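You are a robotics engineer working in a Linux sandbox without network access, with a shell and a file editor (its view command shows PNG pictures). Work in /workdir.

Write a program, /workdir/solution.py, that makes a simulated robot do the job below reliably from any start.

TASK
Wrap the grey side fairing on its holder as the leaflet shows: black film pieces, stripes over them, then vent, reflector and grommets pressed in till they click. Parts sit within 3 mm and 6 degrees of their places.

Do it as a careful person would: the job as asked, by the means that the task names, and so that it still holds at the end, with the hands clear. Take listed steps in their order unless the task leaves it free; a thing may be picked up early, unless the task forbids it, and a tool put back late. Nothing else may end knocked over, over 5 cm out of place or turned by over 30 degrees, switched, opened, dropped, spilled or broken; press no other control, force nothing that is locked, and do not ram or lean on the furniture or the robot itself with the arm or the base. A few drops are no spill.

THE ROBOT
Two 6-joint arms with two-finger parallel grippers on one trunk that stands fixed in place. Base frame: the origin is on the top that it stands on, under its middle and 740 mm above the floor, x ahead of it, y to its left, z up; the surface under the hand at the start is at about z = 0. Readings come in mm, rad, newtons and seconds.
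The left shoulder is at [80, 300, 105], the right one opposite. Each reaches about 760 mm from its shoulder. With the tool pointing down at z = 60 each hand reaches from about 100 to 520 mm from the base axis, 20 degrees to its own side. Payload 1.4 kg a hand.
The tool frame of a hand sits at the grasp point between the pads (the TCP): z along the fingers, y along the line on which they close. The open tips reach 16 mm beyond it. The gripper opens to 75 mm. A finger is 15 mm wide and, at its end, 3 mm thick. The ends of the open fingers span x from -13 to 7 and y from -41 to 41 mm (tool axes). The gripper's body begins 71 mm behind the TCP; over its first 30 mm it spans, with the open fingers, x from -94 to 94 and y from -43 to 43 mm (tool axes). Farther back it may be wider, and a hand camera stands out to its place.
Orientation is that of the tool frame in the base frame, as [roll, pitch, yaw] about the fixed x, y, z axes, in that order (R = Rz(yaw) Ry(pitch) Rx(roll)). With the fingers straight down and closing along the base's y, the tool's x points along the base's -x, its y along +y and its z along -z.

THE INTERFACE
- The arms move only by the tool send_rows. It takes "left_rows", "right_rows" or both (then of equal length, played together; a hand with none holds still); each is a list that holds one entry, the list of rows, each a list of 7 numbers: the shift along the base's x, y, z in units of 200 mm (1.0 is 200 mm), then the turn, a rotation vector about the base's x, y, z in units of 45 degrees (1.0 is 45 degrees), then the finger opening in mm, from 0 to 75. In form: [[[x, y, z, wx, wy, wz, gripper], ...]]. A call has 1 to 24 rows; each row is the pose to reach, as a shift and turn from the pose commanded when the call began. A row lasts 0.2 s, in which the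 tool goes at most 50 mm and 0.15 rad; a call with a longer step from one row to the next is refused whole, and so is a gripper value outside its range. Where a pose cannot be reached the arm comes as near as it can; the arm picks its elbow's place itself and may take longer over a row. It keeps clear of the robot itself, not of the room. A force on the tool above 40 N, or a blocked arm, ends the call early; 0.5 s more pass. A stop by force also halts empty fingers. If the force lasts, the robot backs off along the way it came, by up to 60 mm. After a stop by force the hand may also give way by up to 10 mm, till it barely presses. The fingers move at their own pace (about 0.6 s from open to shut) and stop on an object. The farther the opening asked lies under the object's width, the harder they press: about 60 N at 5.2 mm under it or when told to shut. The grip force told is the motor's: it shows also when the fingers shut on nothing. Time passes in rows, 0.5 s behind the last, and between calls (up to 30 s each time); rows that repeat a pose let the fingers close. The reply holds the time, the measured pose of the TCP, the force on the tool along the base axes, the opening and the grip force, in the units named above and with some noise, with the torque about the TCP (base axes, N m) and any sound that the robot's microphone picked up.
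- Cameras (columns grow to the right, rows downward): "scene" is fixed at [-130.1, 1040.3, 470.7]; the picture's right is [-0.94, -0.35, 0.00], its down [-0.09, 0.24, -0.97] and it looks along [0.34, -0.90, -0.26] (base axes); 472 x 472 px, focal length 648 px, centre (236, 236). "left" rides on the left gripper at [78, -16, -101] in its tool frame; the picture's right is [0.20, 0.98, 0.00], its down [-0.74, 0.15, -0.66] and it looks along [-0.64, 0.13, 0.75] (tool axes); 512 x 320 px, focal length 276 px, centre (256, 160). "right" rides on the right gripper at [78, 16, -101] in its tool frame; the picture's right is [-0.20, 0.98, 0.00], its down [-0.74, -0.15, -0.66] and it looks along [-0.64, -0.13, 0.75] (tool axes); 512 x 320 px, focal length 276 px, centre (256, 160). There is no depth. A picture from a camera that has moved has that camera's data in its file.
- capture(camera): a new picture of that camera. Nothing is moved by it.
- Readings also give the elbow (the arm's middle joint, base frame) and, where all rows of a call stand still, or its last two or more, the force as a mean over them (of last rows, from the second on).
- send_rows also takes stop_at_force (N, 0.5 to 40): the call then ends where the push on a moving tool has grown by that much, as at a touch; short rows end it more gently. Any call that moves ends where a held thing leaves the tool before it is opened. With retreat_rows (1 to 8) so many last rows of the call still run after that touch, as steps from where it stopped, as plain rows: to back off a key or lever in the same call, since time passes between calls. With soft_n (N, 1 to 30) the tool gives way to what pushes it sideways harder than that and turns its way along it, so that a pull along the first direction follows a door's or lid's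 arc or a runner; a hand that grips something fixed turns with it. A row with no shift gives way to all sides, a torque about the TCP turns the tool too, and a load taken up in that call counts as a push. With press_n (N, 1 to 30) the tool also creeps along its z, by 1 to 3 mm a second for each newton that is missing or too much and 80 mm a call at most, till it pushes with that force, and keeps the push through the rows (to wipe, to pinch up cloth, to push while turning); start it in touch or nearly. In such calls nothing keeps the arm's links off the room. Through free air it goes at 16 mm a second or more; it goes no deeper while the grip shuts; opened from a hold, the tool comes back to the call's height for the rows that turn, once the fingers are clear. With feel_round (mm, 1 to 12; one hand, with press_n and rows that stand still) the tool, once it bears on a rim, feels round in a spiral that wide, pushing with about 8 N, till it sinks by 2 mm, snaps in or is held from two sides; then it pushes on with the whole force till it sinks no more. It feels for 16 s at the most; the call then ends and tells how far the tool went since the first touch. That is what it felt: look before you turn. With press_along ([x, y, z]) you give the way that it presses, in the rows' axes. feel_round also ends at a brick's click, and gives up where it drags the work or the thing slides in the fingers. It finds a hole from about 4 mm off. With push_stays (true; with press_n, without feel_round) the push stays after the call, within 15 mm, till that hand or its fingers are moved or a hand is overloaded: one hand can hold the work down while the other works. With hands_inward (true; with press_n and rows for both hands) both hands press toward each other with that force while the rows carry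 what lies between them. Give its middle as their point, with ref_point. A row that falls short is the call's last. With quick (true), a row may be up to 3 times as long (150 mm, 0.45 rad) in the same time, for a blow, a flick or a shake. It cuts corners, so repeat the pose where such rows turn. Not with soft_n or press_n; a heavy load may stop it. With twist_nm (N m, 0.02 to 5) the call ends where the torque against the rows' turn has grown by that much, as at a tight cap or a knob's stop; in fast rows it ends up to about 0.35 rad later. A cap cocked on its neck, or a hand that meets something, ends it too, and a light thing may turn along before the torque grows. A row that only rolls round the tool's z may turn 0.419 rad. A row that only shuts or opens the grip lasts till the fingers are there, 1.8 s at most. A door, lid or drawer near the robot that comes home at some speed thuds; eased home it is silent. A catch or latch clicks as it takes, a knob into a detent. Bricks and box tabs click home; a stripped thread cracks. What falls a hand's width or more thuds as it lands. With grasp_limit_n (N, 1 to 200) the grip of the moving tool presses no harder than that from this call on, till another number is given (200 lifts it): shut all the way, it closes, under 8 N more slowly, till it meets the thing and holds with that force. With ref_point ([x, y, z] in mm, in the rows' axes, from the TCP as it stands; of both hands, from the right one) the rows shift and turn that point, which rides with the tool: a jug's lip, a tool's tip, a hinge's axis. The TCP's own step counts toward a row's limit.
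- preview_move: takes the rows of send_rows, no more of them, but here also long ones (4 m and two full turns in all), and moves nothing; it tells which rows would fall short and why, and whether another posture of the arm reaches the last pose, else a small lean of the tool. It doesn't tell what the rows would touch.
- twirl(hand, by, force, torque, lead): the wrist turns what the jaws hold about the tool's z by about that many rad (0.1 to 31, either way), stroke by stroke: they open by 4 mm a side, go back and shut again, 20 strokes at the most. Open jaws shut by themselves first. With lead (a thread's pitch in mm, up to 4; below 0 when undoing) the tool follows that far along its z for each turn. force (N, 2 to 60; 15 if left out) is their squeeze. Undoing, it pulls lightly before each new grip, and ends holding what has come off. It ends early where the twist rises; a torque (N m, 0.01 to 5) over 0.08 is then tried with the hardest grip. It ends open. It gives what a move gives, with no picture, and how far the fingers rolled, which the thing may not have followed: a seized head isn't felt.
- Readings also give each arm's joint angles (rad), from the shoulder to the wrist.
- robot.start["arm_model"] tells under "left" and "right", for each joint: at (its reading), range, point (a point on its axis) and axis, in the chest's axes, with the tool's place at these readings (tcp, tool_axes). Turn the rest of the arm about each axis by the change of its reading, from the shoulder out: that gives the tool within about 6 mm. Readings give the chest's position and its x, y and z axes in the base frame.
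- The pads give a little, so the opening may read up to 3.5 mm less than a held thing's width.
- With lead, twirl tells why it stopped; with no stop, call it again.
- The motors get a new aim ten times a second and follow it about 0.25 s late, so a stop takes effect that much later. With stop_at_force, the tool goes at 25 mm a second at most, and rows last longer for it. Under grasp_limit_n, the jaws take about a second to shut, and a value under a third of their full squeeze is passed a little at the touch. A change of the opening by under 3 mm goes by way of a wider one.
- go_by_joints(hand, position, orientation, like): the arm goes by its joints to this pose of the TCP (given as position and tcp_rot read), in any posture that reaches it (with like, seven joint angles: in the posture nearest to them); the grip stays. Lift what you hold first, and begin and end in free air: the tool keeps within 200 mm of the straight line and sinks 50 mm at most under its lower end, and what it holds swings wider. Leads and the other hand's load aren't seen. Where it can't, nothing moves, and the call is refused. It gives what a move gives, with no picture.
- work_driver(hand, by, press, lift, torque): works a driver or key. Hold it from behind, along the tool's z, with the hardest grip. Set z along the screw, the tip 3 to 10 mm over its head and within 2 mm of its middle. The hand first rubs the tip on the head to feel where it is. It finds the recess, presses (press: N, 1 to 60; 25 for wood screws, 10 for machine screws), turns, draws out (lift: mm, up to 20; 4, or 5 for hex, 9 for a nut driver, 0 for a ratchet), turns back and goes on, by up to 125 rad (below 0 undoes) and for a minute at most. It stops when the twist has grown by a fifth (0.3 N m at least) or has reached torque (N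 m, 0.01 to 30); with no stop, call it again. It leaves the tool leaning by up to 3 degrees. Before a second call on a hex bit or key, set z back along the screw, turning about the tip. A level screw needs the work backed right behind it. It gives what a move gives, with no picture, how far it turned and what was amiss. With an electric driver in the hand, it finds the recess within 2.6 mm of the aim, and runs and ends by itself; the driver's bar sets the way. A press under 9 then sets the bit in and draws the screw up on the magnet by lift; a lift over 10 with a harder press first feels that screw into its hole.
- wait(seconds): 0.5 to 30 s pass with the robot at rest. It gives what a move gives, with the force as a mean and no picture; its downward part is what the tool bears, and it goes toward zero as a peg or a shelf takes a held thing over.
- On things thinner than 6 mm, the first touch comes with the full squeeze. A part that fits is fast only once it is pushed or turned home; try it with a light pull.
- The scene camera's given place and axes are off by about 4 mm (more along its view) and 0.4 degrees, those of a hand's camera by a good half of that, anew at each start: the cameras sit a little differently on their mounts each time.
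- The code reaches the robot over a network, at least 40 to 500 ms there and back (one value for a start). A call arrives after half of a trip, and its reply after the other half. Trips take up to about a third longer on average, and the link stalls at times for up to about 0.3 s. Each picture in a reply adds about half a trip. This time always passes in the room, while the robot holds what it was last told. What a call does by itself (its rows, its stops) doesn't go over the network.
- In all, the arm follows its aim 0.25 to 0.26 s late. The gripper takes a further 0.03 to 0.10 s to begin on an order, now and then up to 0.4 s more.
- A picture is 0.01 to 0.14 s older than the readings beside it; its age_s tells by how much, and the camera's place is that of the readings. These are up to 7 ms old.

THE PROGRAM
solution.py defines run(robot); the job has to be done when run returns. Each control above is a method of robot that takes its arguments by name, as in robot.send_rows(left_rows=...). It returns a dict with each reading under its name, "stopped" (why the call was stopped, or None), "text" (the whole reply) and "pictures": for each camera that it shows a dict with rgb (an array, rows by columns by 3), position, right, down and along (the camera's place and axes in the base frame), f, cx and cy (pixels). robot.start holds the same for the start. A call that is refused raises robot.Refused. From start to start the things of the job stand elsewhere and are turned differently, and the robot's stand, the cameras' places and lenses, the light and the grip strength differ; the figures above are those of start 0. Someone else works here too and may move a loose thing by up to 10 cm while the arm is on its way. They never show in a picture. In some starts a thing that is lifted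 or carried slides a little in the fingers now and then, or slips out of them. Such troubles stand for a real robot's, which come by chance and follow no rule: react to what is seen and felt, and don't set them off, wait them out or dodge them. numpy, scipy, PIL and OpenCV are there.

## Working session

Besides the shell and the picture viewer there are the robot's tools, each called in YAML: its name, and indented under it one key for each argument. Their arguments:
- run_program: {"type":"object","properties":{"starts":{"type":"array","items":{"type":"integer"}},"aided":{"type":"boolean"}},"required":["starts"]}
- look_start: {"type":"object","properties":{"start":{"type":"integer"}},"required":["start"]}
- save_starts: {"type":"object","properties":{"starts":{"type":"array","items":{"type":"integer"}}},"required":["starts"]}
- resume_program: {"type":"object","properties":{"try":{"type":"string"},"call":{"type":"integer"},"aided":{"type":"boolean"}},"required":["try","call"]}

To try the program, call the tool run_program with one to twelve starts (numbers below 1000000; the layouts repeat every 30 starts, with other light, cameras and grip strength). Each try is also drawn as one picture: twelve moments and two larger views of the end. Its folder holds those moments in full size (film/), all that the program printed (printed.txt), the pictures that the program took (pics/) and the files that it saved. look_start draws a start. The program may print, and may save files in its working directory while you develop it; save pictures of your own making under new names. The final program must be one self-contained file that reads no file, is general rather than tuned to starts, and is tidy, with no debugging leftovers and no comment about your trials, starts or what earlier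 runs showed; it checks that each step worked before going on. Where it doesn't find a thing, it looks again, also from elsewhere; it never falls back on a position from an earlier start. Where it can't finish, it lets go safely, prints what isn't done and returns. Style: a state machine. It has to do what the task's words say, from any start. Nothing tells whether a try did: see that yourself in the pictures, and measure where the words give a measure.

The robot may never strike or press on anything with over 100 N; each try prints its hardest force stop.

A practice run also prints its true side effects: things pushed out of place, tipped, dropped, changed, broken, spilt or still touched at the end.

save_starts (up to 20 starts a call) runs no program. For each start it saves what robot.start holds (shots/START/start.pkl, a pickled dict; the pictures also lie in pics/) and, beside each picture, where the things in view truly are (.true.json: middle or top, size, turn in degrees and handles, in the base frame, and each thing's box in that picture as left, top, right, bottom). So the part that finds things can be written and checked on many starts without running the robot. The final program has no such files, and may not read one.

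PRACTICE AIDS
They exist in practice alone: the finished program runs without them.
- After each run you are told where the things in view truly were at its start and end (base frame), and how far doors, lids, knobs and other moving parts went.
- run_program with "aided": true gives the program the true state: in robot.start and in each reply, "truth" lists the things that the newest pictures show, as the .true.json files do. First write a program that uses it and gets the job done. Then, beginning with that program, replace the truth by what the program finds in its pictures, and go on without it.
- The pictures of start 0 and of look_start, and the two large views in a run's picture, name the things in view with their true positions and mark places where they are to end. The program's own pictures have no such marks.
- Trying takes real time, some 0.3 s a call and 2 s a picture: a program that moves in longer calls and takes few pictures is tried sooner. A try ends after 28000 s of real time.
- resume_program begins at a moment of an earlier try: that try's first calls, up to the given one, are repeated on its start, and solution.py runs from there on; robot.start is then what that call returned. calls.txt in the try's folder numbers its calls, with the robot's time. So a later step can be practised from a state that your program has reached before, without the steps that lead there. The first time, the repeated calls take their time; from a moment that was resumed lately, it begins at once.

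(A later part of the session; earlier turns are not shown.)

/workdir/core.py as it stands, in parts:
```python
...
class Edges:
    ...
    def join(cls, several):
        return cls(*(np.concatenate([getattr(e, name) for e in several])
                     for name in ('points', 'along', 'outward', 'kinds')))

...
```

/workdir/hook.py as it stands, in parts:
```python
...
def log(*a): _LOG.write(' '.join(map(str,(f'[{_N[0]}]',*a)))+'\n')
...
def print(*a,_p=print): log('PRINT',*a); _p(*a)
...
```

run_program:
  starts: [12,13,14,15,16,17,18,19,1051,50,51,52]
  aided: true

```text
start 12: the program ran to its end; ended at 501 s after 239 calls; force stops 0; side effects: wp teal is still touched; picture: runs/071_start12/film.png
truly, at the start (base frame, mm): long black film piece middle [408.0, -221.0, 70.0], turned -176.0 degrees; teal vinyl stripe middle [388.0, -380.0, 70.0], turned -176.0 degrees; tapered black film piece middle [398.0, 288.0, 70.0], turned -6.0 degrees; red vinyl stripe middle [377.0, 449.0, 70.0], turned -6.0 degrees; pointed black film piece middle [370.0, 371.0, 70.0], turned -6.0 degrees; short black film piece middle [361.0, -305.0, 70.0], turned -176.0 degrees; black vent grille middle [475.0, 115.0, 19.0], turned -90.0 degrees; orange reflector middle [339.0, 200.0, 10.0], turned 82.0 degrees; rubber grommet middle [535.0, 185.0, 9.0], turned -27.0 degrees; rubber grommet middle [412.0, 188.0, 9.0], turned -45.0 degrees; rubber grommet middle [542.0, 67.0, 9.0], turned 131.0 degrees; liner block middle [439.0, -292.0, 35.0], turned -86.0 degrees; liner block middle [436.0, 358.0, 35.0], turned -96.0 degrees; stepped side panel middle [394.0, -470.0, 64.0], turned -90.0 degrees; stepped side panel middle [394.0, -515.0, 64.0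], turned -90.0 degrees; slotted rack middle [385.0, -515.0, 9.0], turned -90.0 degrees
truly, at the end (base frame, mm): long black film piece middle [282.0, 21.0, 35.0], turned -91.0 degrees; teal vinyl stripe middle [392.0, -380.0, 83.0], turned -176.0 degrees; short black film piece middle [360.0, -305.0, 70.0], turned -176.0 degrees; black vent grille middle [475.0, 115.0, 19.0], turned -90.0 degrees; orange reflector middle [339.0, 200.0, 10.0], turned 82.0 degrees; rubber grommet middle [535.0, 185.0, 9.0], turned -27.0 degrees; rubber grommet middle [412.0, 188.0, 9.0], turned -45.0 degrees; rubber grommet middle [542.0, 67.0, 9.0], turned 131.0 degrees; stepped side panel middle [394.0, -470.0, 64.0], turned -90.0 degrees; liner block middle [439.0, -292.0, 35.0], turned -86.0 degrees; stepped side panel middle [394.0, -515.0, 64.0], turned -90.0 degrees; slotted rack middle [385.0, -515.0, 9.0], turned -90.0 degrees; teal header sign middle [385.0, -560.0, 40.0], turned 0.0 degrees; liner block middle [436.0, 358.0, 35.0], turned -96.0 degrees; orange felt squeegee middle [184.0, -240.0, 5.0], turned -52.0 degrees; pegged shelf middle [380.0, -650.0, 23.0], turned 0.0 degrees
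Done: survey of the bench
Done: long film
DEV WATCHDOG

start 13: the program ran to its end; ended at 461 s after 252 calls; force stops 0; side effects: none; picture: runs/071_start13/film.png
truly, at the start (base frame, mm): long black film piece middle [407.0, -217.0, 70.0], turned 177.0 degrees; teal vinyl stripe middle [366.0, -372.0, 70.0], turned 177.0 degrees; tapered black film piece middle [400.0, 248.0, 70.0], turned 4.0 degrees; red vinyl stripe middle [352.0, 406.0, 70.0], turned 4.0 degrees; pointed black film piece middle [356.0, 330.0, 70.0], turned 4.0 degrees; short black film piece middle [350.0, -295.0, 70.0], turned 177.0 degrees; black vent grille middle [149.0, 255.0, 10.0], turned 45.0 degrees; orange reflector middle [535.0, 70.0, 10.0], turned -136.0 degrees; rubber grommet middle [248.0, 195.0, 9.0], turned 51.0 degrees; rubber grommet middle [430.0, 86.0, 9.0], turned 29.0 degrees; rubber grommet middle [522.0, -113.0, 9.0], turned 31.0 degrees; liner block middle [426.0, 327.0, 35.0], turned -86.0 degrees; liner block middle [427.0, -291.0, 35.0], turned -93.0 degrees; orange felt squeegee middle [262.0, -289.0, 5.0], turned -61.0 degrees; stepped side panel middle [394.0, -470.0, 64.0], turned -90.0 degrees; stepped side panel middle [394.0, -515.0, 64.0], turned -90.0 degrees
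truly, at the end (base frame, mm): long black film piece middle [285.0, 19.0, 36.0], turned -91.0 degrees; teal vinyl stripe middle [290.0, 20.0, 38.0], turned -90.0 degrees; tapered black film piece middle [400.0, 248.0, 70.0], turned 4.0 degrees; red vinyl stripe middle [352.0, 406.0, 70.0], turned 4.0 degrees; pointed black film piece middle [356.0, 330.0, 70.0], turned 4.0 degrees; short black film piece middle [349.0, -294.0, 70.0], turned 177.0 degrees; black vent grille middle [149.0, 255.0, 10.0], turned 45.0 degrees; orange reflector middle [535.0, 70.0, 10.0], turned -136.0 degrees; rubber grommet middle [248.0, 195.0, 9.0], turned 51.0 degrees; rubber grommet middle [430.0, 86.0, 9.0], turned 29.0 degrees; rubber grommet middle [522.0, -113.0, 9.0], turned 31.0 degrees; stepped side panel middle [394.0, -470.0, 64.0], turned -90.0 degrees; liner block middle [427.0, -291.0, 35.0], turned -93.0 degrees; liner block middle [426.0, 327.0, 35.0], turned -86.0 degrees; stepped side panel middle [394.0, -515.0, 64.0], turned -90.0 degrees; orange felt squeegee middle [262.0, -289.0, 5.0], turned -61.0 degrees
Done: survey of the bench
Done: long film
Done: teal stripe
The fairing is wrapped and fitted.

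start 14: the program ran to its end; ended at 471 s after 241 calls; force stops 0; side effects: none; picture: runs/071_start14/film.png
truly, at the start (base frame, mm): long black film piece middle [402.0, -257.0, 70.0], turned 178.0 degrees; teal vinyl stripe middle [365.0, -412.0, 70.0], turned 178.0 degrees; tapered black film piece middle [380.0, 236.0, 70.0], turned -13.0 degrees; red vinyl stripe middle [380.0, 398.0, 70.0], turned -13.0 degrees; pointed black film piece middle [365.0, 321.0, 70.0], turned -13.0 degrees; short black film piece middle [346.0, -336.0, 70.0], turned 178.0 degrees; orange reflector middle [538.0, 114.0, 10.0], turned 80.0 degrees; rubber grommet middle [537.0, -161.0, 9.0], turned 155.0 degrees; rubber grommet middle [403.0, 137.0, 9.0], turned 83.0 degrees; rubber grommet middle [538.0, -113.0, 9.0], turned 156.0 degrees; liner block middle [426.0, 301.0, 35.0], turned -103.0 degrees; liner block middle [424.0, -330.0, 35.0], turned -92.0 degrees; orange felt squeegee middle [259.0, -367.0, 5.0], turned -77.0 degrees; stepped side panel middle [394.0, -520.0, 64.0], turned -90.0 degrees; stepped side panel middle [394.0, -565.0, 64.0], turned -90.0 degrees; grey side fairing middle [318.0, -41.0, 27.0], turned -90.0 degrees
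truly, at the end (base frame, mm): long black film piece middle [282.0, -29.0, 35.0], turned -90.0 degrees; teal vinyl stripe middle [291.0, -30.0, 39.0], turned -90.0 degrees; tapered black film piece middle [380.0, 236.0, 70.0], turned -13.0 degrees; red vinyl stripe middle [380.0, 398.0, 70.0], turned -13.0 degrees; pointed black film piece middle [365.0, 321.0, 70.0], turned -13.0 degrees; short black film piece middle [346.0, -336.0, 70.0], turned 178.0 degrees; black vent grille middle [525.0, -13.0, 10.0], turned 93.0 degrees; orange reflector middle [538.0, 114.0, 10.0], turned 80.0 degrees; rubber grommet middle [537.0, -161.0, 9.0], turned 155.0 degrees; rubber grommet middle [403.0, 137.0, 9.0], turned 83.0 degrees; liner block middle [424.0, -330.0, 35.0], turned -92.0 degrees; liner block middle [426.0, 301.0, 35.0], turned -103.0 degrees; orange felt squeegee middle [259.0, -367.0, 5.0], turned -77.0 degrees; stepped side panel middle [394.0, -520.0, 64.0], turned -90.0 degrees; stepped side panel middle [394.0, -565.0, 64.0], turned -90.0 degrees; slotted rack middle [385.0, -565.0, 9.0], turned -90.0 degrees
Done: survey of the bench
Done: long film
Done: teal stripe
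The fairing is wrapped and fitted.

start 15: the program ran to its end; ended at 505 s after 229 calls; force stops 0; side effects: none; picture: runs/071_start15/film.png
truly, at the start (base frame, mm): long black film piece middle [425.0, -397.0, 70.0], turned 175.0 degrees; teal vinyl stripe middle [379.0, -550.0, 70.0], turned 175.0 degrees; tapered black film piece middle [429.0, 96.0, 70.0], turned 0.0 degrees; red vinyl stripe middle [391.0, 254.0, 70.0], turned 0.0 degrees; pointed black film piece middle [390.0, 177.0, 70.0], turned 0.0 degrees; short black film piece middle [366.0, -473.0, 70.0], turned 175.0 degrees; black vent grille middle [322.0, 212.0, 10.0], turned 74.0 degrees; orange reflector middle [496.0, 29.0, 10.0], turned -148.0 degrees; rubber grommet middle [537.0, -57.0, 9.0], turned -19.0 degrees; rubber grommet middle [398.0, -330.0, 9.0], turned 133.0 degrees; rubber grommet middle [517.0, -207.0, 9.0], turned 28.0 degrees; liner block middle [459.0, 170.0, 35.0], turned -90.0 degrees; liner block middle [443.0, -471.0, 35.0], turned -95.0 degrees; grey side fairing middle [318.0, -141.0, 27.0], turned -90.0 degrees; fittings board middle [475.0, -130.0, 8.0], turned -90.0 degrees; side fairing leaflet middle [669.0, -130.0, 133.0], turned -90.0 degrees
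truly, at the end (base frame, mm): long black film piece middle [283.0, -129.0, 35.0], turned -90.0 degrees; teal vinyl stripe middle [291.0, -130.0, 39.0], turned -90.0 degrees; tapered black film piece middle [429.0, 96.0, 70.0], turned 0.0 degrees; red vinyl stripe middle [391.0, 254.0, 70.0], turned 0.0 degrees; pointed black film piece middle [390.0, 177.0, 70.0], turned 0.0 degrees; short black film piece middle [366.0, -473.0, 70.0], turned 175.0 degrees; black vent grille middle [322.0, 212.0, 10.0], turned 74.0 degrees; orange reflector middle [496.0, 29.0, 10.0], turned -148.0 degrees; rubber grommet middle [537.0, -57.0, 9.0], turned -19.0 degrees; rubber grommet middle [398.0, -330.0, 9.0], turned 133.0 degrees; rubber grommet middle [517.0, -207.0, 9.0], turned 28.0 degrees; liner block middle [443.0, -471.0, 35.0], turned -95.0 degrees; orange felt squeegee middle [194.0, -392.0, 5.0], turned -74.0 degrees; grey side fairing middle [318.0, -141.0, 27.0], turned -90.0 degrees; stepped side panel middle [394.0, -620.0, 64.0], turned -90.0 degrees; liner block middle [459.0, 170.0, 35.0], turned -90.0 degrees
Done: survey of the bench
Done: long film
Done: teal stripe
The fairing is wrapped and fitted.

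start 16: the program ran to its end; ended at 448 s after 216 calls; force stops 0; side effects: none; picture: runs/071_start16/film.png
truly, at the start (base frame, mm): long black film piece middle [436.0, -291.0, 70.0], turned -177.0 degrees; teal vinyl stripe middle [412.0, -450.0, 70.0], turned -177.0 degrees; tapered black film piece middle [415.0, 125.0, 70.0], turned 3.0 degrees; red vinyl stripe middle [368.0, 284.0, 70.0], turned 3.0 degrees; pointed black film piece middle [371.0, 207.0, 70.0], turned 3.0 degrees; short black film piece middle [386.0, -374.0, 70.0], turned -177.0 degrees; black vent grille middle [192.0, 175.0, 10.0], turned 84.0 degrees; orange reflector middle [528.0, -1.0, 10.0], turned 109.0 degrees; rubber grommet middle [248.0, 133.0, 9.0], turned -140.0 degrees; rubber grommet middle [252.0, -364.0, 10.0], turned 91.0 degrees; rubber grommet middle [321.0, -295.0, 9.0], turned -136.0 degrees; liner block middle [441.0, 204.0, 35.0], turned -87.0 degrees; liner block middle [465.0, -363.0, 35.0], turned -87.0 degrees; orange felt squeegee middle [210.0, -374.0, 5.0], turned -87.0 degrees; grey side fairing middle [318.0, -91.0, 27.0], turned -90.0 degrees; fittings board middle [475.0, -80.0, 8.0], turned -90.0 degrees
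truly, at the end (base frame, mm): long black film piece middle [283.0, -79.0, 35.0], turned -90.0 degrees; teal vinyl stripe middle [291.0, -80.0, 39.0], turned -89.0 degrees; red vinyl stripe middle [368.0, 284.0, 70.0], turned 3.0 degrees; pointed black film piece middle [371.0, 207.0, 70.0], turned 3.0 degrees; short black film piece middle [387.0, -374.0, 70.0], turned -178.0 degrees; orange reflector middle [528.0, -1.0, 10.0], turned 109.0 degrees; rubber grommet middle [252.0, -364.0, 10.0], turned 91.0 degrees; rubber grommet middle [321.0, -295.0, 9.0], turned -136.0 degrees; liner block middle [465.0, -363.0, 35.0], turned -88.0 degrees; orange felt squeegee middle [210.0, -374.0, 5.0], turned -87.0 degrees; stepped side panel middle [394.0, -570.0, 64.0], turned -90.0 degrees; liner block middle [441.0, 204.0, 35.0], turned -87.0 degrees; stepped side panel middle [394.0, -615.0, 64.0], turned -90.0 degrees; slotted rack middle [385.0, -615.0, 9.0], turned -90.0 degrees; teal header sign middle [385.0, -660.0, 40.0], turned 0.0 degrees; grey side fairing middle [318.0, -91.0, 27.0], turned -90.0 degrees
Done: survey of the bench
Done: long film
Done: teal stripe
The fairing is wrapped and fitted.

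start 17: the program ran to its end; ended at 456 s after 240 calls; force stops 0; side effects: none; picture: runs/071_start17/film.png
truly, at the start (base frame, mm): long black film piece middle [444.0, -215.0, 70.0], turned -180.0 degrees; teal vinyl stripe middle [413.0, -372.0, 70.0], turned -180.0 degrees; tapered black film piece middle [425.0, 242.0, 70.0], turned -4.0 degrees; red vinyl stripe middle [399.0, 402.0, 70.0], turned -4.0 degrees; pointed black film piece middle [394.0, 324.0, 70.0], turned -4.0 degrees; short black film piece middle [391.0, -296.0, 70.0], turned -180.0 degrees; black vent grille middle [224.0, 249.0, 10.0], turned -126.0 degrees; orange reflector middle [344.0, -173.0, 10.0], turned 78.0 degrees; rubber grommet middle [533.0, -125.0, 9.0], turned -101.0 degrees; rubber grommet middle [533.0, -49.0, 9.0], turned 117.0 degrees; rubber grommet middle [535.0, 103.0, 9.0], turned 86.0 degrees; liner block middle [460.0, 313.0, 35.0], turned -94.0 degrees; liner block middle [470.0, -288.0, 35.0], turned -90.0 degrees; orange felt squeegee middle [248.0, -296.0, 5.0], turned -67.0 degrees; stepped side panel middle [394.0, -470.0, 64.0], turned -90.0 degrees; stepped side panel middle [394.0, -515.0, 64.0], turned -90.0 degrees
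truly, at the end (base frame, mm): long black film piece middle [283.0, 21.0, 35.0], turned -90.0 degrees; teal vinyl stripe middle [290.0, 20.0, 38.0], turned -90.0 degrees; tapered black film piece middle [425.0, 242.0, 70.0], turned -4.0 degrees; red vinyl stripe middle [399.0, 402.0, 70.0], turned -4.0 degrees; pointed black film piece middle [394.0, 324.0, 70.0], turned -4.0 degrees; short black film piece middle [391.0, -296.0, 70.0], turned -180.0 degrees; black vent grille middle [224.0, 249.0, 10.0], turned -126.0 degrees; orange reflector middle [344.0, -173.0, 10.0], turned 78.0 degrees; rubber grommet middle [533.0, -125.0, 9.0], turned -101.0 degrees; rubber grommet middle [533.0, -49.0, 9.0], turned 117.0 degrees; rubber grommet middle [535.0, 103.0, 9.0], turned 86.0 degrees; stepped side panel middle [394.0, -470.0, 64.0], turned -90.0 degrees; stepped side panel middle [394.0, -515.0, 64.0], turned -90.0 degrees; orange felt squeegee middle [248.0, -296.0, 5.0], turned -67.0 degrees; liner block middle [460.0, 313.0, 35.0], turned -94.0 degrees; liner block middle [470.0, -288.0, 35.0], turned -90.0 degrees
Done: survey of the bench
Done: long film
Done: teal stripe
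The fairing is wrapped and fitted.

start 18: the program ran to its end; ended at 489 s after 223 calls; force stops 0; side effects: none; picture: runs/071_start18/film.png
truly, at the start (base frame, mm): long black film piece middle [419.0, -296.0, 70.0], turned 174.0 degrees; teal vinyl stripe middle [370.0, -449.0, 70.0], turned 174.0 degrees; tapered black film piece middle [438.0, 168.0, 70.0], turned 11.0 degrees; red vinyl stripe middle [371.0, 319.0, 70.0], turned 11.0 degrees; pointed black film piece middle [385.0, 245.0, 70.0], turned 11.0 degrees; short black film piece middle [359.0, -372.0, 70.0], turned 174.0 degrees; black vent grille middle [223.0, 210.0, 10.0], turned 51.0 degrees; orange reflector middle [537.0, -11.0, 10.0], turned 139.0 degrees; rubber grommet middle [430.0, -25.0, 9.0], turned 89.0 degrees; rubber grommet middle [421.0, -230.0, 9.0], turned 24.0 degrees; liner block middle [454.0, 250.0, 35.0], turned -79.0 degrees; liner block middle [436.0, -371.0, 35.0], turned -96.0 degrees; orange felt squeegee middle [231.0, -269.0, 5.0], turned -112.0 degrees; stepped side panel middle [394.0, -520.0, 64.0], turned -90.0 degrees; stepped side panel middle [394.0, -565.0, 64.0], turned -90.0 degrees; grey side fairing middle [318.0, -41.0, 27.0], turned -90.0 degrees
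truly, at the end (base frame, mm): long black film piece middle [282.0, -29.0, 35.0], turned -90.0 degrees; teal vinyl stripe middle [290.0, -31.0, 38.0], turned -91.0 degrees; tapered black film piece middle [438.0, 168.0, 70.0], turned 11.0 degrees; red vinyl stripe middle [371.0, 319.0, 70.0], turned 11.0 degrees; pointed black film piece middle [385.0, 245.0, 70.0], turned 11.0 degrees; short black film piece middle [359.0, -371.0, 70.0], turned 174.0 degrees; black vent grille middle [223.0, 210.0, 10.0], turned 51.0 degrees; orange reflector middle [537.0, -11.0, 10.0], turned 139.0 degrees; rubber grommet middle [430.0, -25.0, 9.0], turned 89.0 degrees; rubber grommet middle [421.0, -230.0, 9.0], turned 24.0 degrees; rubber grommet middle [536.0, -216.0, 9.0], turned -112.0 degrees; liner block middle [436.0, -371.0, 35.0], turned -96.0 degrees; stepped side panel middle [394.0, -520.0, 64.0], turned -90.0 degrees; orange felt squeegee middle [231.0, -269.0, 5.0], turned -112.0 degrees; liner block middle [454.0, 250.0, 35.0], turned -79.0 degrees; stepped side panel middle [394.0, -565.0, 64.0], turned -90.0 degrees
Done: survey of the bench
Done: long film
Done: teal stripe
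The fairing is wrapped and fitted.

start 19: the program ran to its end; ended at 465 s after 239 calls; force stops 0; side effects: none; picture: runs/071_start19/film.png
truly, at the start (base frame, mm): long black film piece middle [421.0, -293.0, 70.0], turned 177.0 degrees; teal vinyl stripe middle [380.0, -448.0, 70.0], turned 177.0 degrees; tapered black film piece middle [440.0, 217.0, 70.0], turned 1.0 degrees; red vinyl stripe middle [399.0, 375.0, 70.0], turned 1.0 degrees; pointed black film piece middle [400.0, 298.0, 70.0], turned 1.0 degrees; short black film piece middle [364.0, -371.0, 70.0], turned 177.0 degrees; black vent grille middle [192.0, 202.0, 10.0], turned -57.0 degrees; orange reflector middle [528.0, -15.0, 10.0], turned 79.0 degrees; rubber grommet middle [414.0, -214.0, 9.0], turned -94.0 degrees; rubber grommet middle [518.0, 123.0, 9.0], turned 55.0 degrees; liner block middle [469.0, 293.0, 35.0], turned -89.0 degrees; liner block middle [442.0, -367.0, 35.0], turned -93.0 degrees; stepped side panel middle [394.0, -520.0, 64.0], turned -90.0 degrees; stepped side panel middle [394.0, -565.0, 64.0], turned -90.0 degrees; grey side fairing middle [318.0, -41.0, 27.0], turned -90.0 degrees; slotted rack middle [385.0, -565.0, 9.0], turned -90.0 degrees
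truly, at the end (base frame, mm): long black film piece middle [283.0, -29.0, 35.0], turned -91.0 degrees; teal vinyl stripe middle [289.0, -30.0, 38.0], turned -89.0 degrees; tapered black film piece middle [440.0, 217.0, 70.0], turned 1.0 degrees; red vinyl stripe middle [399.0, 375.0, 70.0], turned 1.0 degrees; pointed black film piece middle [400.0, 298.0, 70.0], turned 1.0 degrees; short black film piece middle [364.0, -371.0, 70.0], turned 177.0 degrees; black vent grille middle [192.0, 202.0, 10.0], turned -57.0 degrees; orange reflector middle [528.0, -15.0, 10.0], turned 79.0 degrees; rubber grommet middle [414.0, -214.0, 9.0], turned -94.0 degrees; rubber grommet middle [318.0, 127.0, 9.0], turned 21.0 degrees; rubber grommet middle [518.0, 123.0, 9.0], turned 55.0 degrees; liner block middle [442.0, -367.0, 35.0], turned -93.0 degrees; stepped side panel middle [394.0, -520.0, 64.0], turned -90.0 degrees; liner block middle [469.0, 293.0, 35.0], turned -89.0 degrees; stepped side panel middle [394.0, -565.0, 64.0], turned -90.0 degrees; slotted rack middle [385.0, -565.0, 9.0], turned -90.0 degrees
Done: survey of the bench
Done: long film
Done: teal stripe
The fairing is wrapped and fitted.

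start 1051: the program ran to its end; ended at 408 s after 234 calls; force stops 0; side effects: none; picture: runs/071_start1051/film.png
truly, at the start (base frame, mm): long black film piece middle [424.0, -187.0, 70.0], turned -177.0 degrees; teal vinyl stripe middle [401.0, -346.0, 70.0], turned -177.0 degrees; tapered black film piece middle [387.0, 330.0, 70.0], turned -18.0 degrees; red vinyl stripe middle [400.0, 491.0, 70.0], turned -18.0 degrees; pointed black film piece middle [380.0, 416.0, 70.0], turned -18.0 degrees; short black film piece middle [375.0, -270.0, 70.0], turned -177.0 degrees; black vent grille middle [536.0, 139.0, 10.0], turned 104.0 degrees; orange reflector middle [250.0, -118.0, 10.0], turned -18.0 degrees; rubber grommet middle [329.0, -137.0, 9.0], turned -169.0 degrees; rubber grommet middle [237.0, -228.0, 13.0], turned 106.0 degrees; rubber grommet middle [536.0, -78.0, 9.0], turned -60.0 degrees; liner block middle [453.0, -259.0, 35.0], turned -87.0 degrees; liner block middle [439.0, 390.0, 35.0], turned -108.0 degrees; stepped side panel middle [394.0, -420.0, 64.0], turned -90.0 degrees; stepped side panel middle [394.0, -465.0, 64.0], turned -90.0 degrees; orange felt squeegee middle [244.0, -243.0, 5.0], turned -82.0 degrees
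truly, at the end (base frame, mm): long black film piece middle [424.0, -187.0, 70.0], turned -177.0 degrees; teal vinyl stripe middle [401.0, -346.0, 70.0], turned -177.0 degrees; tapered black film piece middle [357.0, 65.0, 35.0], turned -90.0 degrees; red vinyl stripe middle [350.0, 65.0, 38.0], turned -90.0 degrees; pointed black film piece middle [381.0, 415.0, 70.0], turned -18.0 degrees; short black film piece middle [375.0, -270.0, 70.0], turned -177.0 degrees; black vent grille middle [536.0, 139.0, 10.0], turned 104.0 degrees; orange reflector middle [250.0, -118.0, 10.0], turned -18.0 degrees; rubber grommet middle [329.0, -137.0, 9.0], turned -169.0 degrees; rubber grommet middle [237.0, -228.0, 13.0], turned 106.0 degrees; rubber grommet middle [536.0, -78.0, 9.0], turned -60.0 degrees; stepped side panel middle [394.0, -420.0, 64.0], turned -90.0 degrees; stepped side panel middle [394.0, -465.0, 64.0], turned -90.0 degrees; liner block middle [439.0, 390.0, 35.0], turned -108.0 degrees; teal header sign middle [385.0, -510.0, 40.0], turned 0.0 degrees; slotted rack middle [385.0, -465.0, 9.0], turned -90.0 degrees
Done: survey of the bench
Done: tapered film
Done: red stripe
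The fairing is wrapped and fitted.

start 50: the program ran to its end; ended at 404 s after 224 calls; force stops 0; side effects: none; picture: runs/071_start50/film.png
truly, at the start (base frame, mm): long black film piece middle [393.0, -365.0, 70.0], turned -178.0 degrees; tapered black film piece middle [393.0, 139.0, 70.0], turned 2.0 degrees; red vinyl stripe middle [351.0, 298.0, 70.0], turned 2.0 degrees; pointed black film piece middle [352.0, 221.0, 70.0], turned 2.0 degrees; short black film piece middle [342.0, -448.0, 70.0], turned -178.0 degrees; black vent grille middle [242.0, 141.0, 10.0], turned -125.0 degrees; rubber grommet middle [237.0, 44.0, 9.0], turned 10.0 degrees; rubber grommet middle [484.0, -80.0, 9.0], turned -161.0 degrees; rubber grommet middle [490.0, -258.0, 9.0], turned -60.0 degrees; liner block middle [422.0, 216.0, 35.0], turned -88.0 degrees; liner block middle [421.0, -438.0, 35.0], turned -88.0 degrees; fittings board middle [425.0, -130.0, 8.0], turned -90.0 degrees; grey side fairing middle [268.0, -141.0, 27.0], turned -90.0 degrees; orange felt squeegee middle [171.0, -363.0, 5.0], turned -87.0 degrees; side fairing leaflet middle [619.0, -130.0, 133.0], turned -90.0 degrees; teal vinyl roll middle [661.0, -508.0, 153.0], turned -120.0 degrees
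truly, at the end (base frame, mm): long black film piece middle [393.0, -365.0, 70.0], turned -178.0 degrees; teal vinyl stripe middle [366.0, -524.0, 70.0], turned -178.0 degrees; tapered black film piece middle [306.0, -136.0, 35.0], turned -90.0 degrees; red vinyl stripe middle [301.0, -135.0, 38.0], turned -90.0 degrees; pointed black film piece middle [353.0, 221.0, 70.0], turned 2.0 degrees; short black film piece middle [342.0, -448.0, 70.0], turned -178.0 degrees; black vent grille middle [242.0, 141.0, 10.0], turned -125.0 degrees; rubber grommet middle [237.0, 44.0, 9.0], turned 10.0 degrees; rubber grommet middle [484.0, -80.0, 9.0], turned -161.0 degrees; rubber grommet middle [490.0, -258.0, 9.0], turned -60.0 degrees; liner block middle [421.0, -438.0, 35.0], turned -88.0 degrees; orange felt squeegee middle [171.0, -363.0, 5.0], turned -87.0 degrees; liner block middle [422.0, 216.0, 35.0], turned -88.0 degrees; stepped side panel middle [344.0, -620.0, 64.0], turned -90.0 degrees; grey side fairing middle [267.0, -140.0, 27.0], turned -90.0 degrees; fittings board middle [425.0, -130.0, 8.0], turned -90.0 degrees
Done: survey of the bench
Done: tapered film
Done: red stripe
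The fairing is wrapped and fitted.

start 51: the program ran to its end; ended at 448 s after 224 calls; force stops 0; side effects: none; picture: runs/071_start51/film.png
truly, at the start (base frame, mm): long black film piece middle [426.0, -327.0, 70.0], turned -177.0 degrees; teal vinyl stripe middle [401.0, -485.0, 70.0], turned -177.0 degrees; tapered black film piece middle [406.0, 197.0, 70.0], turned 32.0 degrees; red vinyl stripe middle [292.0, 314.0, 70.0], turned 32.0 degrees; pointed black film piece middle [333.0, 252.0, 70.0], turned 32.0 degrees; short black film piece middle [376.0, -410.0, 70.0], turned -177.0 degrees; orange reflector middle [435.0, -135.0, 10.0], turned 35.0 degrees; rubber grommet middle [540.0, -255.0, 9.0], turned 16.0 degrees; rubber grommet middle [218.0, -362.0, 18.0], turned -104.0 degrees; rubber grommet middle [536.0, -126.0, 9.0], turned -61.0 degrees; liner block middle [394.0, 279.0, 35.0], turned -58.0 degrees; orange felt squeegee middle [183.0, -357.0, 5.0], turned -52.0 degrees; stepped side panel middle [394.0, -570.0, 64.0], turned -90.0 degrees; slotted rack middle [385.0, -615.0, 9.0], turned -90.0 degrees; stepped side panel middle [394.0, -615.0, 64.0], turned -90.0 degrees; liner block middle [454.0, -399.0, 35.0], turned -87.0 degrees
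truly, at the end (base frame, mm): long black film piece middle [426.0, -327.0, 70.0], turned -177.0 degrees; teal vinyl stripe middle [401.0, -485.0, 70.0], turned -177.0 degrees; tapered black film piece middle [356.0, -86.0, 35.0], turned -90.0 degrees; red vinyl stripe middle [349.0, -86.0, 38.0], turned -91.0 degrees; pointed black film piece middle [333.0, 252.0, 70.0], turned 32.0 degrees; short black film piece middle [376.0, -410.0, 70.0], turned -177.0 degrees; black vent grille middle [475.0, 15.0, 19.0], turned -90.0 degrees; rubber grommet middle [540.0, -255.0, 9.0], turned 16.0 degrees; rubber grommet middle [218.0, -362.0, 18.0], turned -104.0 degrees; rubber grommet middle [536.0, -126.0, 9.0], turned -61.0 degrees; liner block middle [395.0, 279.0, 35.0], turned -58.0 degrees; liner block middle [454.0, -399.0, 35.0], turned -87.0 degrees; stepped side panel middle [394.0, -570.0, 64.0], turned -90.0 degrees; orange felt squeegee middle [183.0, -357.0, 5.0], turned -52.0 degrees; stepped side panel middle [394.0, -615.0, 64.0], turned -90.0 degrees; slotted rack middle [385.0, -615.0, 9.0], turned -90.0 degrees
Done: survey of the bench
Done: tapered film
Done: red stripe
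The fairing is wrapped and fitted.

start 52: the program ran to its end; ended at 450 s after 223 calls; force stops 0; side effects: none; picture: runs/071_start52/film.png
truly, at the start (base frame, mm): long black film piece middle [434.0, -307.0, 70.0], turned 180.0 degrees; teal vinyl stripe middle [402.0, -464.0, 70.0], turned -180.0 degrees; tapered black film piece middle [336.0, 217.0, 70.0], turned -7.0 degrees; red vinyl stripe middle [319.0, 378.0, 70.0], turned -7.0 degrees; pointed black film piece middle [310.0, 300.0, 70.0], turned -7.0 degrees; short black film piece middle [380.0, -388.0, 70.0], turned -180.0 degrees; black vent grille middle [211.0, 133.0, 10.0], turned 8.0 degrees; orange reflector middle [519.0, -229.0, 10.0], turned -58.0 degrees; rubber grommet middle [506.0, 98.0, 9.0], turned 27.0 degrees; rubber grommet middle [531.0, -129.0, 9.0], turned 6.0 degrees; rubber grommet middle [248.0, -284.0, 9.0], turned 144.0 degrees; liner block middle [375.0, 286.0, 35.0], turned -97.0 degrees; liner block middle [459.0, -380.0, 35.0], turned -90.0 degrees; orange felt squeegee middle [284.0, -369.0, 5.0], turned -91.0 degrees; grey side fairing middle [318.0, -91.0, 27.0], turned -90.0 degrees; fittings board middle [475.0, -80.0, 8.0], turned -90.0 degrees
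truly, at the end (base frame, mm): long black film piece middle [434.0, -307.0, 70.0], turned 180.0 degrees; teal vinyl stripe middle [402.0, -464.0, 70.0], turned -180.0 degrees; tapered black film piece middle [356.0, -86.0, 35.0], turned -90.0 degrees; red vinyl stripe middle [350.0, -85.0, 38.0], turned -90.0 degrees; pointed black film piece middle [310.0, 300.0, 70.0], turned -7.0 degrees; short black film piece middle [380.0, -388.0, 70.0], turned -180.0 degrees; black vent grille middle [211.0, 133.0, 10.0], turned 8.0 degrees; orange reflector middle [519.0, -229.0, 10.0], turned -58.0 degrees; rubber grommet middle [506.0, 98.0, 9.0], turned 27.0 degrees; rubber grommet middle [531.0, -129.0, 9.0], turned 6.0 degrees; rubber grommet middle [248.0, -284.0, 9.0], turned 144.0 degrees; liner block middle [375.0, 286.0, 35.0], turned -97.0 degrees; orange felt squeegee middle [284.0, -369.0, 5.0], turned -91.0 degrees; liner block middle [459.0, -380.0, 35.0], turned -90.0 degrees; stepped side panel middle [394.0, -570.0, 64.0], turned -90.0 degrees; stepped side panel middle [394.0, -615.0, 64.0], turned -90.0 degrees
Done: survey of the bench
Done: tapered film
Done: red stripe
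The fairing is wrapped and fitted.
```

```bash
cd /workdir; python3 - <<'E'
import glob,re
for d in sorted(glob.glob('runs/071_*')):
    L=open(d+'/log.txt').read().split('\n'); out=[]; last=''; print('==',d[5:])
    for l in L:
        m=re.search(r'meas S(\S+) r(\d+) tip\s+(\S+)\s+(\S+) tab\s+(\S+)\s+(\S+)\s+(\S+) hd\s+(\S+) sl\s+(\S+)',l)
        if m:
            s=float(m[1]); e=f'{float(m[3]):+.1f},{float(m[4]):+.1f}/{m[9]}'
            if s==0: last=f'r{m[2]} '+e
            elif s<0: out.append(e)
        if 'STATE loosen' in l or 'FINAL' in l:
            print('   ',last.ljust(18),' '.join(out).ljust(75),l[l.index(']')+2:][:58] if 'FINAL' in l else 'LOOSEN'); out=[]
        if 'FAILED' in l or 'Trouble' in l: print('   ',l)
E
grep -h "RES" runs/071_start13/log.txt runs/071_start50/log.txt | cut -c1-260
```

```text
== 071_start1051
    r3 +0.2,+0.1/12    +0.2,-0.8/8 +0.4,-1.2/6 -0.1,-0.4/1 -0.9,-0.4/0                             LOOSEN
    r3 -0.1,+0.4/14    -0.2,-0.7/11 +0.2,+0.4/5 +0.4,+0.1/1 -0.2,-0.5/-0                           LOOSEN
    r4 -0.5,-1.8/12    -1.2,-2.3/8 +0.3,-1.2/7 -1.0,-1.9/1 -1.6,-2.8/-0                            LOOSEN
    r3 -0.5,-0.1/15    -0.2,-1.4/10 +1.6,-1.1/9 -0.5,-1.1/1 -1.3,-1.2/-1 -1.4,-1.3/-1 -1.7,-1.2/-1 FINAL tapered film x y deg [-1.13 -0.01 -0.69] corner 1.7 
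    r1 -0.7,+0.4/12    -1.5,-0.2/6 -1.4,+0.8/0 -1.6,+0.9/-0                                        FINAL red stripe x y deg [-0.17  0.18 -0.23] corner 0.9 co
== 071_start12
    r6 +0.4,+1.1/12    -0.1,+0.3/8 +0.6,-1.1/5 -1.1,-1.6/1 -0.9,-1.7/-0                            LOOSEN
    r2 +0.4,-0.7/12    -1.0,-1.1/8 -0.5,-1.9/2 -1.8,-1.4/-0                                        LOOSEN
    [121] measure FAILED
    [123] measure FAILED
    [125] measure FAILED
    [127] measure FAILED
    [135] measure FAILED
    [138] measure FAILED
    [140] measure FAILED
    [142] measure FAILED
    [147] measure FAILED
    r10 +1.1,-0.6/11   +0.4,+0.1/9 -2.7,-3.2/3 -2.2,-3.3/0 -2.6,-3.5/-0                            LOOSEN
    r4 +0.7,+0.1/11    +0.3,-1.0/8 -0.3,-1.1/5 -0.2,+0.3/1 -1.3,-1.0/-1 -1.1,-1.0/-1 -0.8,-0.9/-1 -0.8,-1.0/-1 FINAL long film x y deg [-0.28  0.72 -0.95] corner 3.1 col
== 071_start13
    r3 -0.4,+0.4/10    -1.4,+0.4/6 -0.4,-0.1/3 -0.3,-0.2/1 -1.7,-0.1/-0                            LOOSEN
    r7 +0.7,+1.1/11    +0.4,+3.3/7 -0.6,+0.0/3 -1.2,-0.3/1 -2.0,-0.2/-0                            LOOSEN
    r2 -0.4,-1.3/10    -1.4,-1.6/7 -0.4,+0.1/3 -2.7,-3.2/0 -2.4,-3.4/-0                            LOOSEN
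    r5 +0.9,-0.0/11    +0.4,+0.7/7 -0.7,-0.9/3 -2.0,-2.7/1 -2.6,-3.4/-1 -2.6,-3.3/-1 -2.2,-3.0/-1 -2.0,-2.9/-1 FINAL long film x y deg [-1.8  -1.85 -0.73] corner 3.4 col
    r3 -0.2,-0.6/13    +1.0,+0.3/8 +0.7,+0.3/4 -0.1,+0.0/0 -0.3,+0.0/0                             FINAL teal stripe x y deg [ 0.03 -0.24  0.22] corner 1.1 c
== 071_start14
    r6 +0.8,-0.5/16    +0.4,+0.6/10 +0.4,+0.6/7 -0.3,+0.2/1 -1.0,+1.2/0                            LOOSEN
    r9 -0.2,+0.9/14    -1.5,+1.1/10 -0.9,+1.6/6 +0.4,+0.7/1 +0.5,+0.8/0                            LOOSEN
    r4 -0.1,-1.2/12    -0.6,-0.7/8 +0.5,+0.7/6 +0.1,-1.0/1 -0.1,-1.1/0 +0.1,-0.8/-0 +0.1,-0.8/-0 +0.2,-0.9/-1 FINAL long film x y deg [ 0.04  0.66 -0.6 ] corner 1.7 col
    r1 -0.6,+0.5/12    -0.4,+0.1/8 +0.1,-0.6/3 -0.2,-0.7/0 +0.0,-0.8/0                             FINAL teal stripe x y deg [-0.11 -1.03  0.03] corner 1.3 c
== 071_start15
    r3 -0.4,+0.6/12    +0.6,-0.1/8 -1.2,+1.2/4 -2.3,-0.1/1 -2.6,-0.1/-0                            LOOSEN
    r2 +0.2,-1.5/12    +2.6,-1.4/8 -0.3,-1.9/5 -1.3,-2.1/1 -1.2,-2.3/0                             LOOSEN
    r4 -0.6,-0.2/12    -1.6,-1.0/8 +1.3,-2.1/6 +0.9,-1.1/1 -0.2,-0.5/-0 -0.5,-0.7/-0 -0.1,-0.3/-0 +0.2,-0.4/-1 FINAL long film x y deg [ 0.36  0.38 -0.38] corner 1.3 col
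    r2 -0.7,-0.0/13    -0.0,-0.6/8 -0.1,-0.8/3 -0.2,-0.8/0 -0.3,-0.9/0                             FINAL teal stripe x y deg [ 0.54 -1.08  0.14] corner 1.6 c
== 071_start16
    r1 +0.3,-0.3/11    +0.0,-0.5/8 -0.5,-1.4/4 -1.1,-0.7/1 -1.1,-0.8/-0                            LOOSEN
    r3 +0.8,-0.1/10    +0.7,+0.7/8 +0.4,-0.7/5 -1.3,-2.0/1 -1.4,-2.1/-0                            LOOSEN
    r2 +0.3,+2.0/10    -1.4,-0.3/7 +0.5,+0.9/5 -0.1,-0.8/1 -1.2,-0.2/-0 -1.3,-0.2/-1 -1.2,+0.0/-1 -0.8,-0.0/-1 FINAL long film x y deg [-0.22  0.15  0.11] corner 2.1 col
    r1 +0.5,-0.0/13    -0.0,+0.1/8 -0.1,+0.2/4 -0.1,+0.1/0 +0.1,+0.3/0                             FINAL teal stripe x y deg [ 0.05 -0.73  0.98] corner 2.0 c
== 071_start17
    r2 -0.8,-0.6/13    -2.2,-0.5/8 -0.6,-1.6/4 -0.5,-1.6/1 -0.6,-1.6/0                             LOOSEN
    r9 +0.8,-0.0/13    +0.6,-0.1/9 +0.3,-0.3/6 -0.4,-1.1/1 -0.7,-0.7/-0                            LOOSEN
    r3 +0.3,-1.0/9     +1.3,-0.3/9 -2.1,-2.7/3 +0.0,-1.1/1 -1.3,-1.1/-0 -1.3,-1.1/-1 -1.2,-1.0/-1 -1.1,-0.9/-1 FINAL long film x y deg [-0.17  0.13 -0.54] corner 2.5 col
    r3 +0.4,+0.2/13    +0.1,-0.4/9 +0.1,-0.3/4 -0.0,-0.4/0 -0.0,-0.3/0                             FINAL teal stripe x y deg [ 0.15 -0.32 -0.38] corner 1.2 c
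== 071_start18
    r3 -0.6,-1.3/12    -1.2,-1.4/8 -0.6,-1.6/4 -0.6,-1.7/1 -0.8,-1.6/0                             LOOSEN
    r3 -0.2,-0.6/12    -1.7,-1.4/8 +0.3,-0.4/5 -0.9,-0.4/1 -1.0,-0.5/0                             LOOSEN
    r3 -0.8,-0.1/10    -1.8,-0.4/7 -0.8,-0.6/4 -0.0,-0.9/1 -0.1,-1.0/0 +0.1,-0.9/-1 +0.3,-0.9/-1 +0.4,-0.8/-1 FINAL long film x y deg [ 0.48  0.11 -0.38] corner 1.8 col
    r1 +0.1,-0.9/13    +0.5,-1.2/9 +0.4,-1.3/4 +0.5,-1.5/0 +0.3,-1.4/0                             FINAL teal stripe x y deg [ 0.21 -0.31 -0.98] corner 1.2 c
== 071_start19
    r3 +0.2,-0.7/13    -1.4,-1.6/8 +0.8,+1.0/5 +0.1,-1.1/1 -0.8,-0.7/-0                            LOOSEN
    r6 +0.9,+1.0/10    +0.5,+1.4/10 +0.8,+1.5/5 -0.2,+0.4/1 -3.6,+1.5/-0                           LOOSEN
    r5 +0.4,+0.5/10    -0.3,-0.1/10 -0.7,-1.5/6 -0.9,-1.6/1 -1.2,-1.7/-0 -1.0,-1.5/-1 -0.9,-1.6/-1 -0.5,-1.3/-1 FINAL long film x y deg [-0.26  0.07 -0.7 ] corner 2.8 col
    r3 +0.5,-0.8/13    +0.9,+2.5/8 +0.9,+2.4/4 +0.7,+2.5/0 +0.6,+2.6/0                             FINAL teal stripe x y deg [0.43 1.43 0.99] corner 2.3 col 
== 071_start50
    r4 -0.3,+0.4/13    -0.7,+1.5/11 +0.3,+1.1/6 -0.0,+1.0/1 -0.1,+0.8/0                            LOOSEN
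    r2 -0.1,-0.1/12    -1.1,+0.5/9 -0.6,+0.4/6 -0.3,+0.7/1 +0.7,-0.3/-0                            LOOSEN
    r4 -0.4,+0.9/15    -1.5,+1.0/11 +0.4,+2.1/8 +1.3,+0.3/1 +0.8,-0.5/-0 +0.8,-0.7/-0 +0.9,-0.7/-0 +1.0,-0.7/0 FINAL tapered film x y deg [ 0.75 -0.69  0.24] corner 1.4 
    r1 -0.7,+0.2/12    -0.8,+0.0/6 -1.1,+0.4/0 -1.3,+0.4/0                                         FINAL red stripe x y deg [-0.85  0.58 -0.81] corner 1.5 co
== 071_start51
    r2 -0.1,-0.9/13    -0.6,-0.3/10 -1.4,-2.3/4 -1.8,-2.7/1 -1.9,-2.6/-0                           LOOSEN
    r5 +0.1,+1.6/14    -0.2,+2.7/12 -0.3,+1.7/6 +0.1,-0.0/1 +0.3,+1.7/0                            LOOSEN
    r5 -0.2,-0.4/14    -0.3,-1.4/9 -0.5,-1.8/6 -0.2,-1.2/1 +0.2,-1.5/-1 +0.3,-1.6/-1 +0.4,-1.5/-0 +0.3,-1.6/-0 FINAL tapered film x y deg [ 0.5  -0.76 -0.46] corner 1.5 
    r2 -0.2,-0.8/12    +0.2,-1.9/6 -0.4,-1.8/0 -0.4,-2.0/-0                                        FINAL red stripe x y deg [ 0.56 -1.3  -1.91] corner 2.7 co
== 071_start52
    r3 +0.4,-1.1/11    -0.3,+0.0/8 +0.1,+0.4/5 -0.2,+0.5/1 -0.0,-0.4/-0                            LOOSEN
    r1 -0.3,-0.3/12    -0.5,+0.1/9 +1.9,-0.7/6 +0.0,-0.3/1 -0.5,-0.5/-0                            LOOSEN
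    r2 -0.7,-2.0/9     -0.7,-1.3/8 -0.3,-1.5/3 -1.7,-2.7/0 -1.6,-2.4/-0                            LOOSEN
    r2 +0.6,-0.7/11    -0.4,+0.2/8 +1.1,+0.0/5 +0.7,-2.6/1 -0.1,-1.3/-1 -0.2,-1.0/-0 -0.5,-1.1/-0  FINAL tapered film x y deg [ 0.15 -1.05 -0.14] corner 1.3 
    r1 -0.2,-0.4/13    -0.0,-0.6/6 -0.2,-0.4/0 -0.3,-0.2/0                                         FINAL red stripe x y deg [ 0.04  0.1  -0.5 ] corner 0.9 co
[88] RES before [('long blac', [272.0, 34.0, 68.0], -104.0, 42, [28.0, 109.0]), ('grey side', [318.0, 9.0, 27.0], -90.0, 0, [12.0, 42.0])]
[90] RES up 0.09 [('long blac', [266.0, 43.0, 83.0], -114.0, 55, [29.0, 137.0]), ('grey side', [318.0, 9.0, 27.0], -90.0, 0, [12.0, 42.0])]
[92] RES up 0.48 [('long blac', [261.0, 57.0, 95.0], -123.0, 65, [31.0, 159.0]), ('grey side', [318.0, 9.0, 27.0], -90.0, 0, [12.0, 42.0])]
[95] RES up 0.75 [('long blac', [259.0, 142.0, 92.0], -159.0, 83, [17.0, 167.0]), ('grey side', [318.0, 9.0, 27.0], -90.0, 0, [12.0, 42.0]), ('side fair', [669.0, 20.0, 133.0], -90.0, 0, [0.0, 265.0])]
[98] RES up 0.35 [('long blac', [262.0, 53.0, 91.0], -118.0, 61, [30.0, 152.0]), ('grey side', [318.0, 9.0, 27.0], -90.0, 0, [12.0, 42.0])]
[121] RES before [('long blac', [272.0, 33.0, 70.0], -104.0, 41, [29.0, 111.0]), ('grey side', [318.0, 9.0, 27.0], -90.0, 0, [12.0, 42.0])]
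[137] RES before [('long blac', [273.0, 32.0, 70.0], -106.0, 43, [29.0, 111.0]), ('grey side', [318.0, 8.0, 27.0], -90.0, 0, [12.0, 42.0])]
[192] RES end [('long blac', [285.0, 19.0, 36.0], -91.0, 19, [28.0, 44.0]), ('grey side', [318.0, 9.0, 27.0], -90.0, 0, [12.0, 42.0])]
[251] RES end [('long blac', [285.0, 19.0, 36.0], -91.0, 19, [28.0, 44.0]), ('grey side', [318.0, 9.0, 27.0], -90.0, 0, [12.0, 42.0])]
[95] RES before [('tapered b', [317.0, -147.0, 66.0], -101.0, 37, [29.0, 104.0]), ('grey side', [267.0, -141.0, 27.0], -90.0, 0, [12.0, 42.0]), ('side fair', [619.0, -130.0, 133.0], -90.0, 0, [0.0, 265.0])]
[97] RES up 0.06 [('tapered b', [324.0, -154.0, 82.0], -110.0, 51, [32.0, 132.0]), ('grey side', [267.0, -140.0, 27.0], -90.0, 0, [12.0, 42.0]), ('side fair', [619.0, -130.0, 133.0], -90.0, 0, [0.0, 265.0])]
[99] RES up 0.48 [('tapered b', [327.0, -168.0, 93.0], -125.0, 66, [33.0, 152.0]), ('grey side', [267.0, -140.0, 27.0], -90.0, 0, [12.0, 42.0]), ('side fair', [619.0, -130.0, 133.0], -90.0, 0, [0.0, 265.0])]
[101] RES up 0.75 [('tapered b', [330.0, -178.0, 100.0], -145.0, 78, [33.0, 166.0]), ('grey side', [267.0, -140.0, 27.0], -90.0, 0, [12.0, 42.0]), ('side fair', [619.0, -130.0, 133.0], -90.0, 0, [0.0, 265.0])]
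[103] RES up 0.35 [('tapered b', [326.0, -166.0, 88.0], -114.0, 56, [32.0, 144.0]), ('grey side', [267.0, -140.0, 27.0], -90.0, 0, [12.0, 42.0]), ('side fair', [619.0, -130.0, 133.0], -90.0, 0, [0.0, 265.0])]
[116] RES before [('tapered b', [316.0, -147.0, 66.0], -102.0, 37, [29.0, 103.0]), ('grey side', [267.0, -140.0, 27.0], -90.0, 0, [12.0, 42.0]), ('side fair', [619.0, -130.0, 133.0], -90.0, 0, [0.0, 265.0])]
[169] RES end [('tapered b', [306.0, -136.0, 35.0], -90.0, 20, [27.0, 43.0]), ('grey side', [267.0, -140.0, 27.0], -90.0, 0, [12.0, 42.0]), ('side fair', [619.0, -130.0, 133.0], -90.0, 0, [0.0, 265.0])]
[223] RES end [('tapered b', [306.0, -136.0, 35.0], -90.0, 20, [27.0, 43.0]), ('grey side', [267.0, -140.0, 27.0], -90.0, 0, [12.0, 42.0]), ('side fair', [619.0, -130.0, 133.0], -90.0, 0, [0.0, 265.0])]
```

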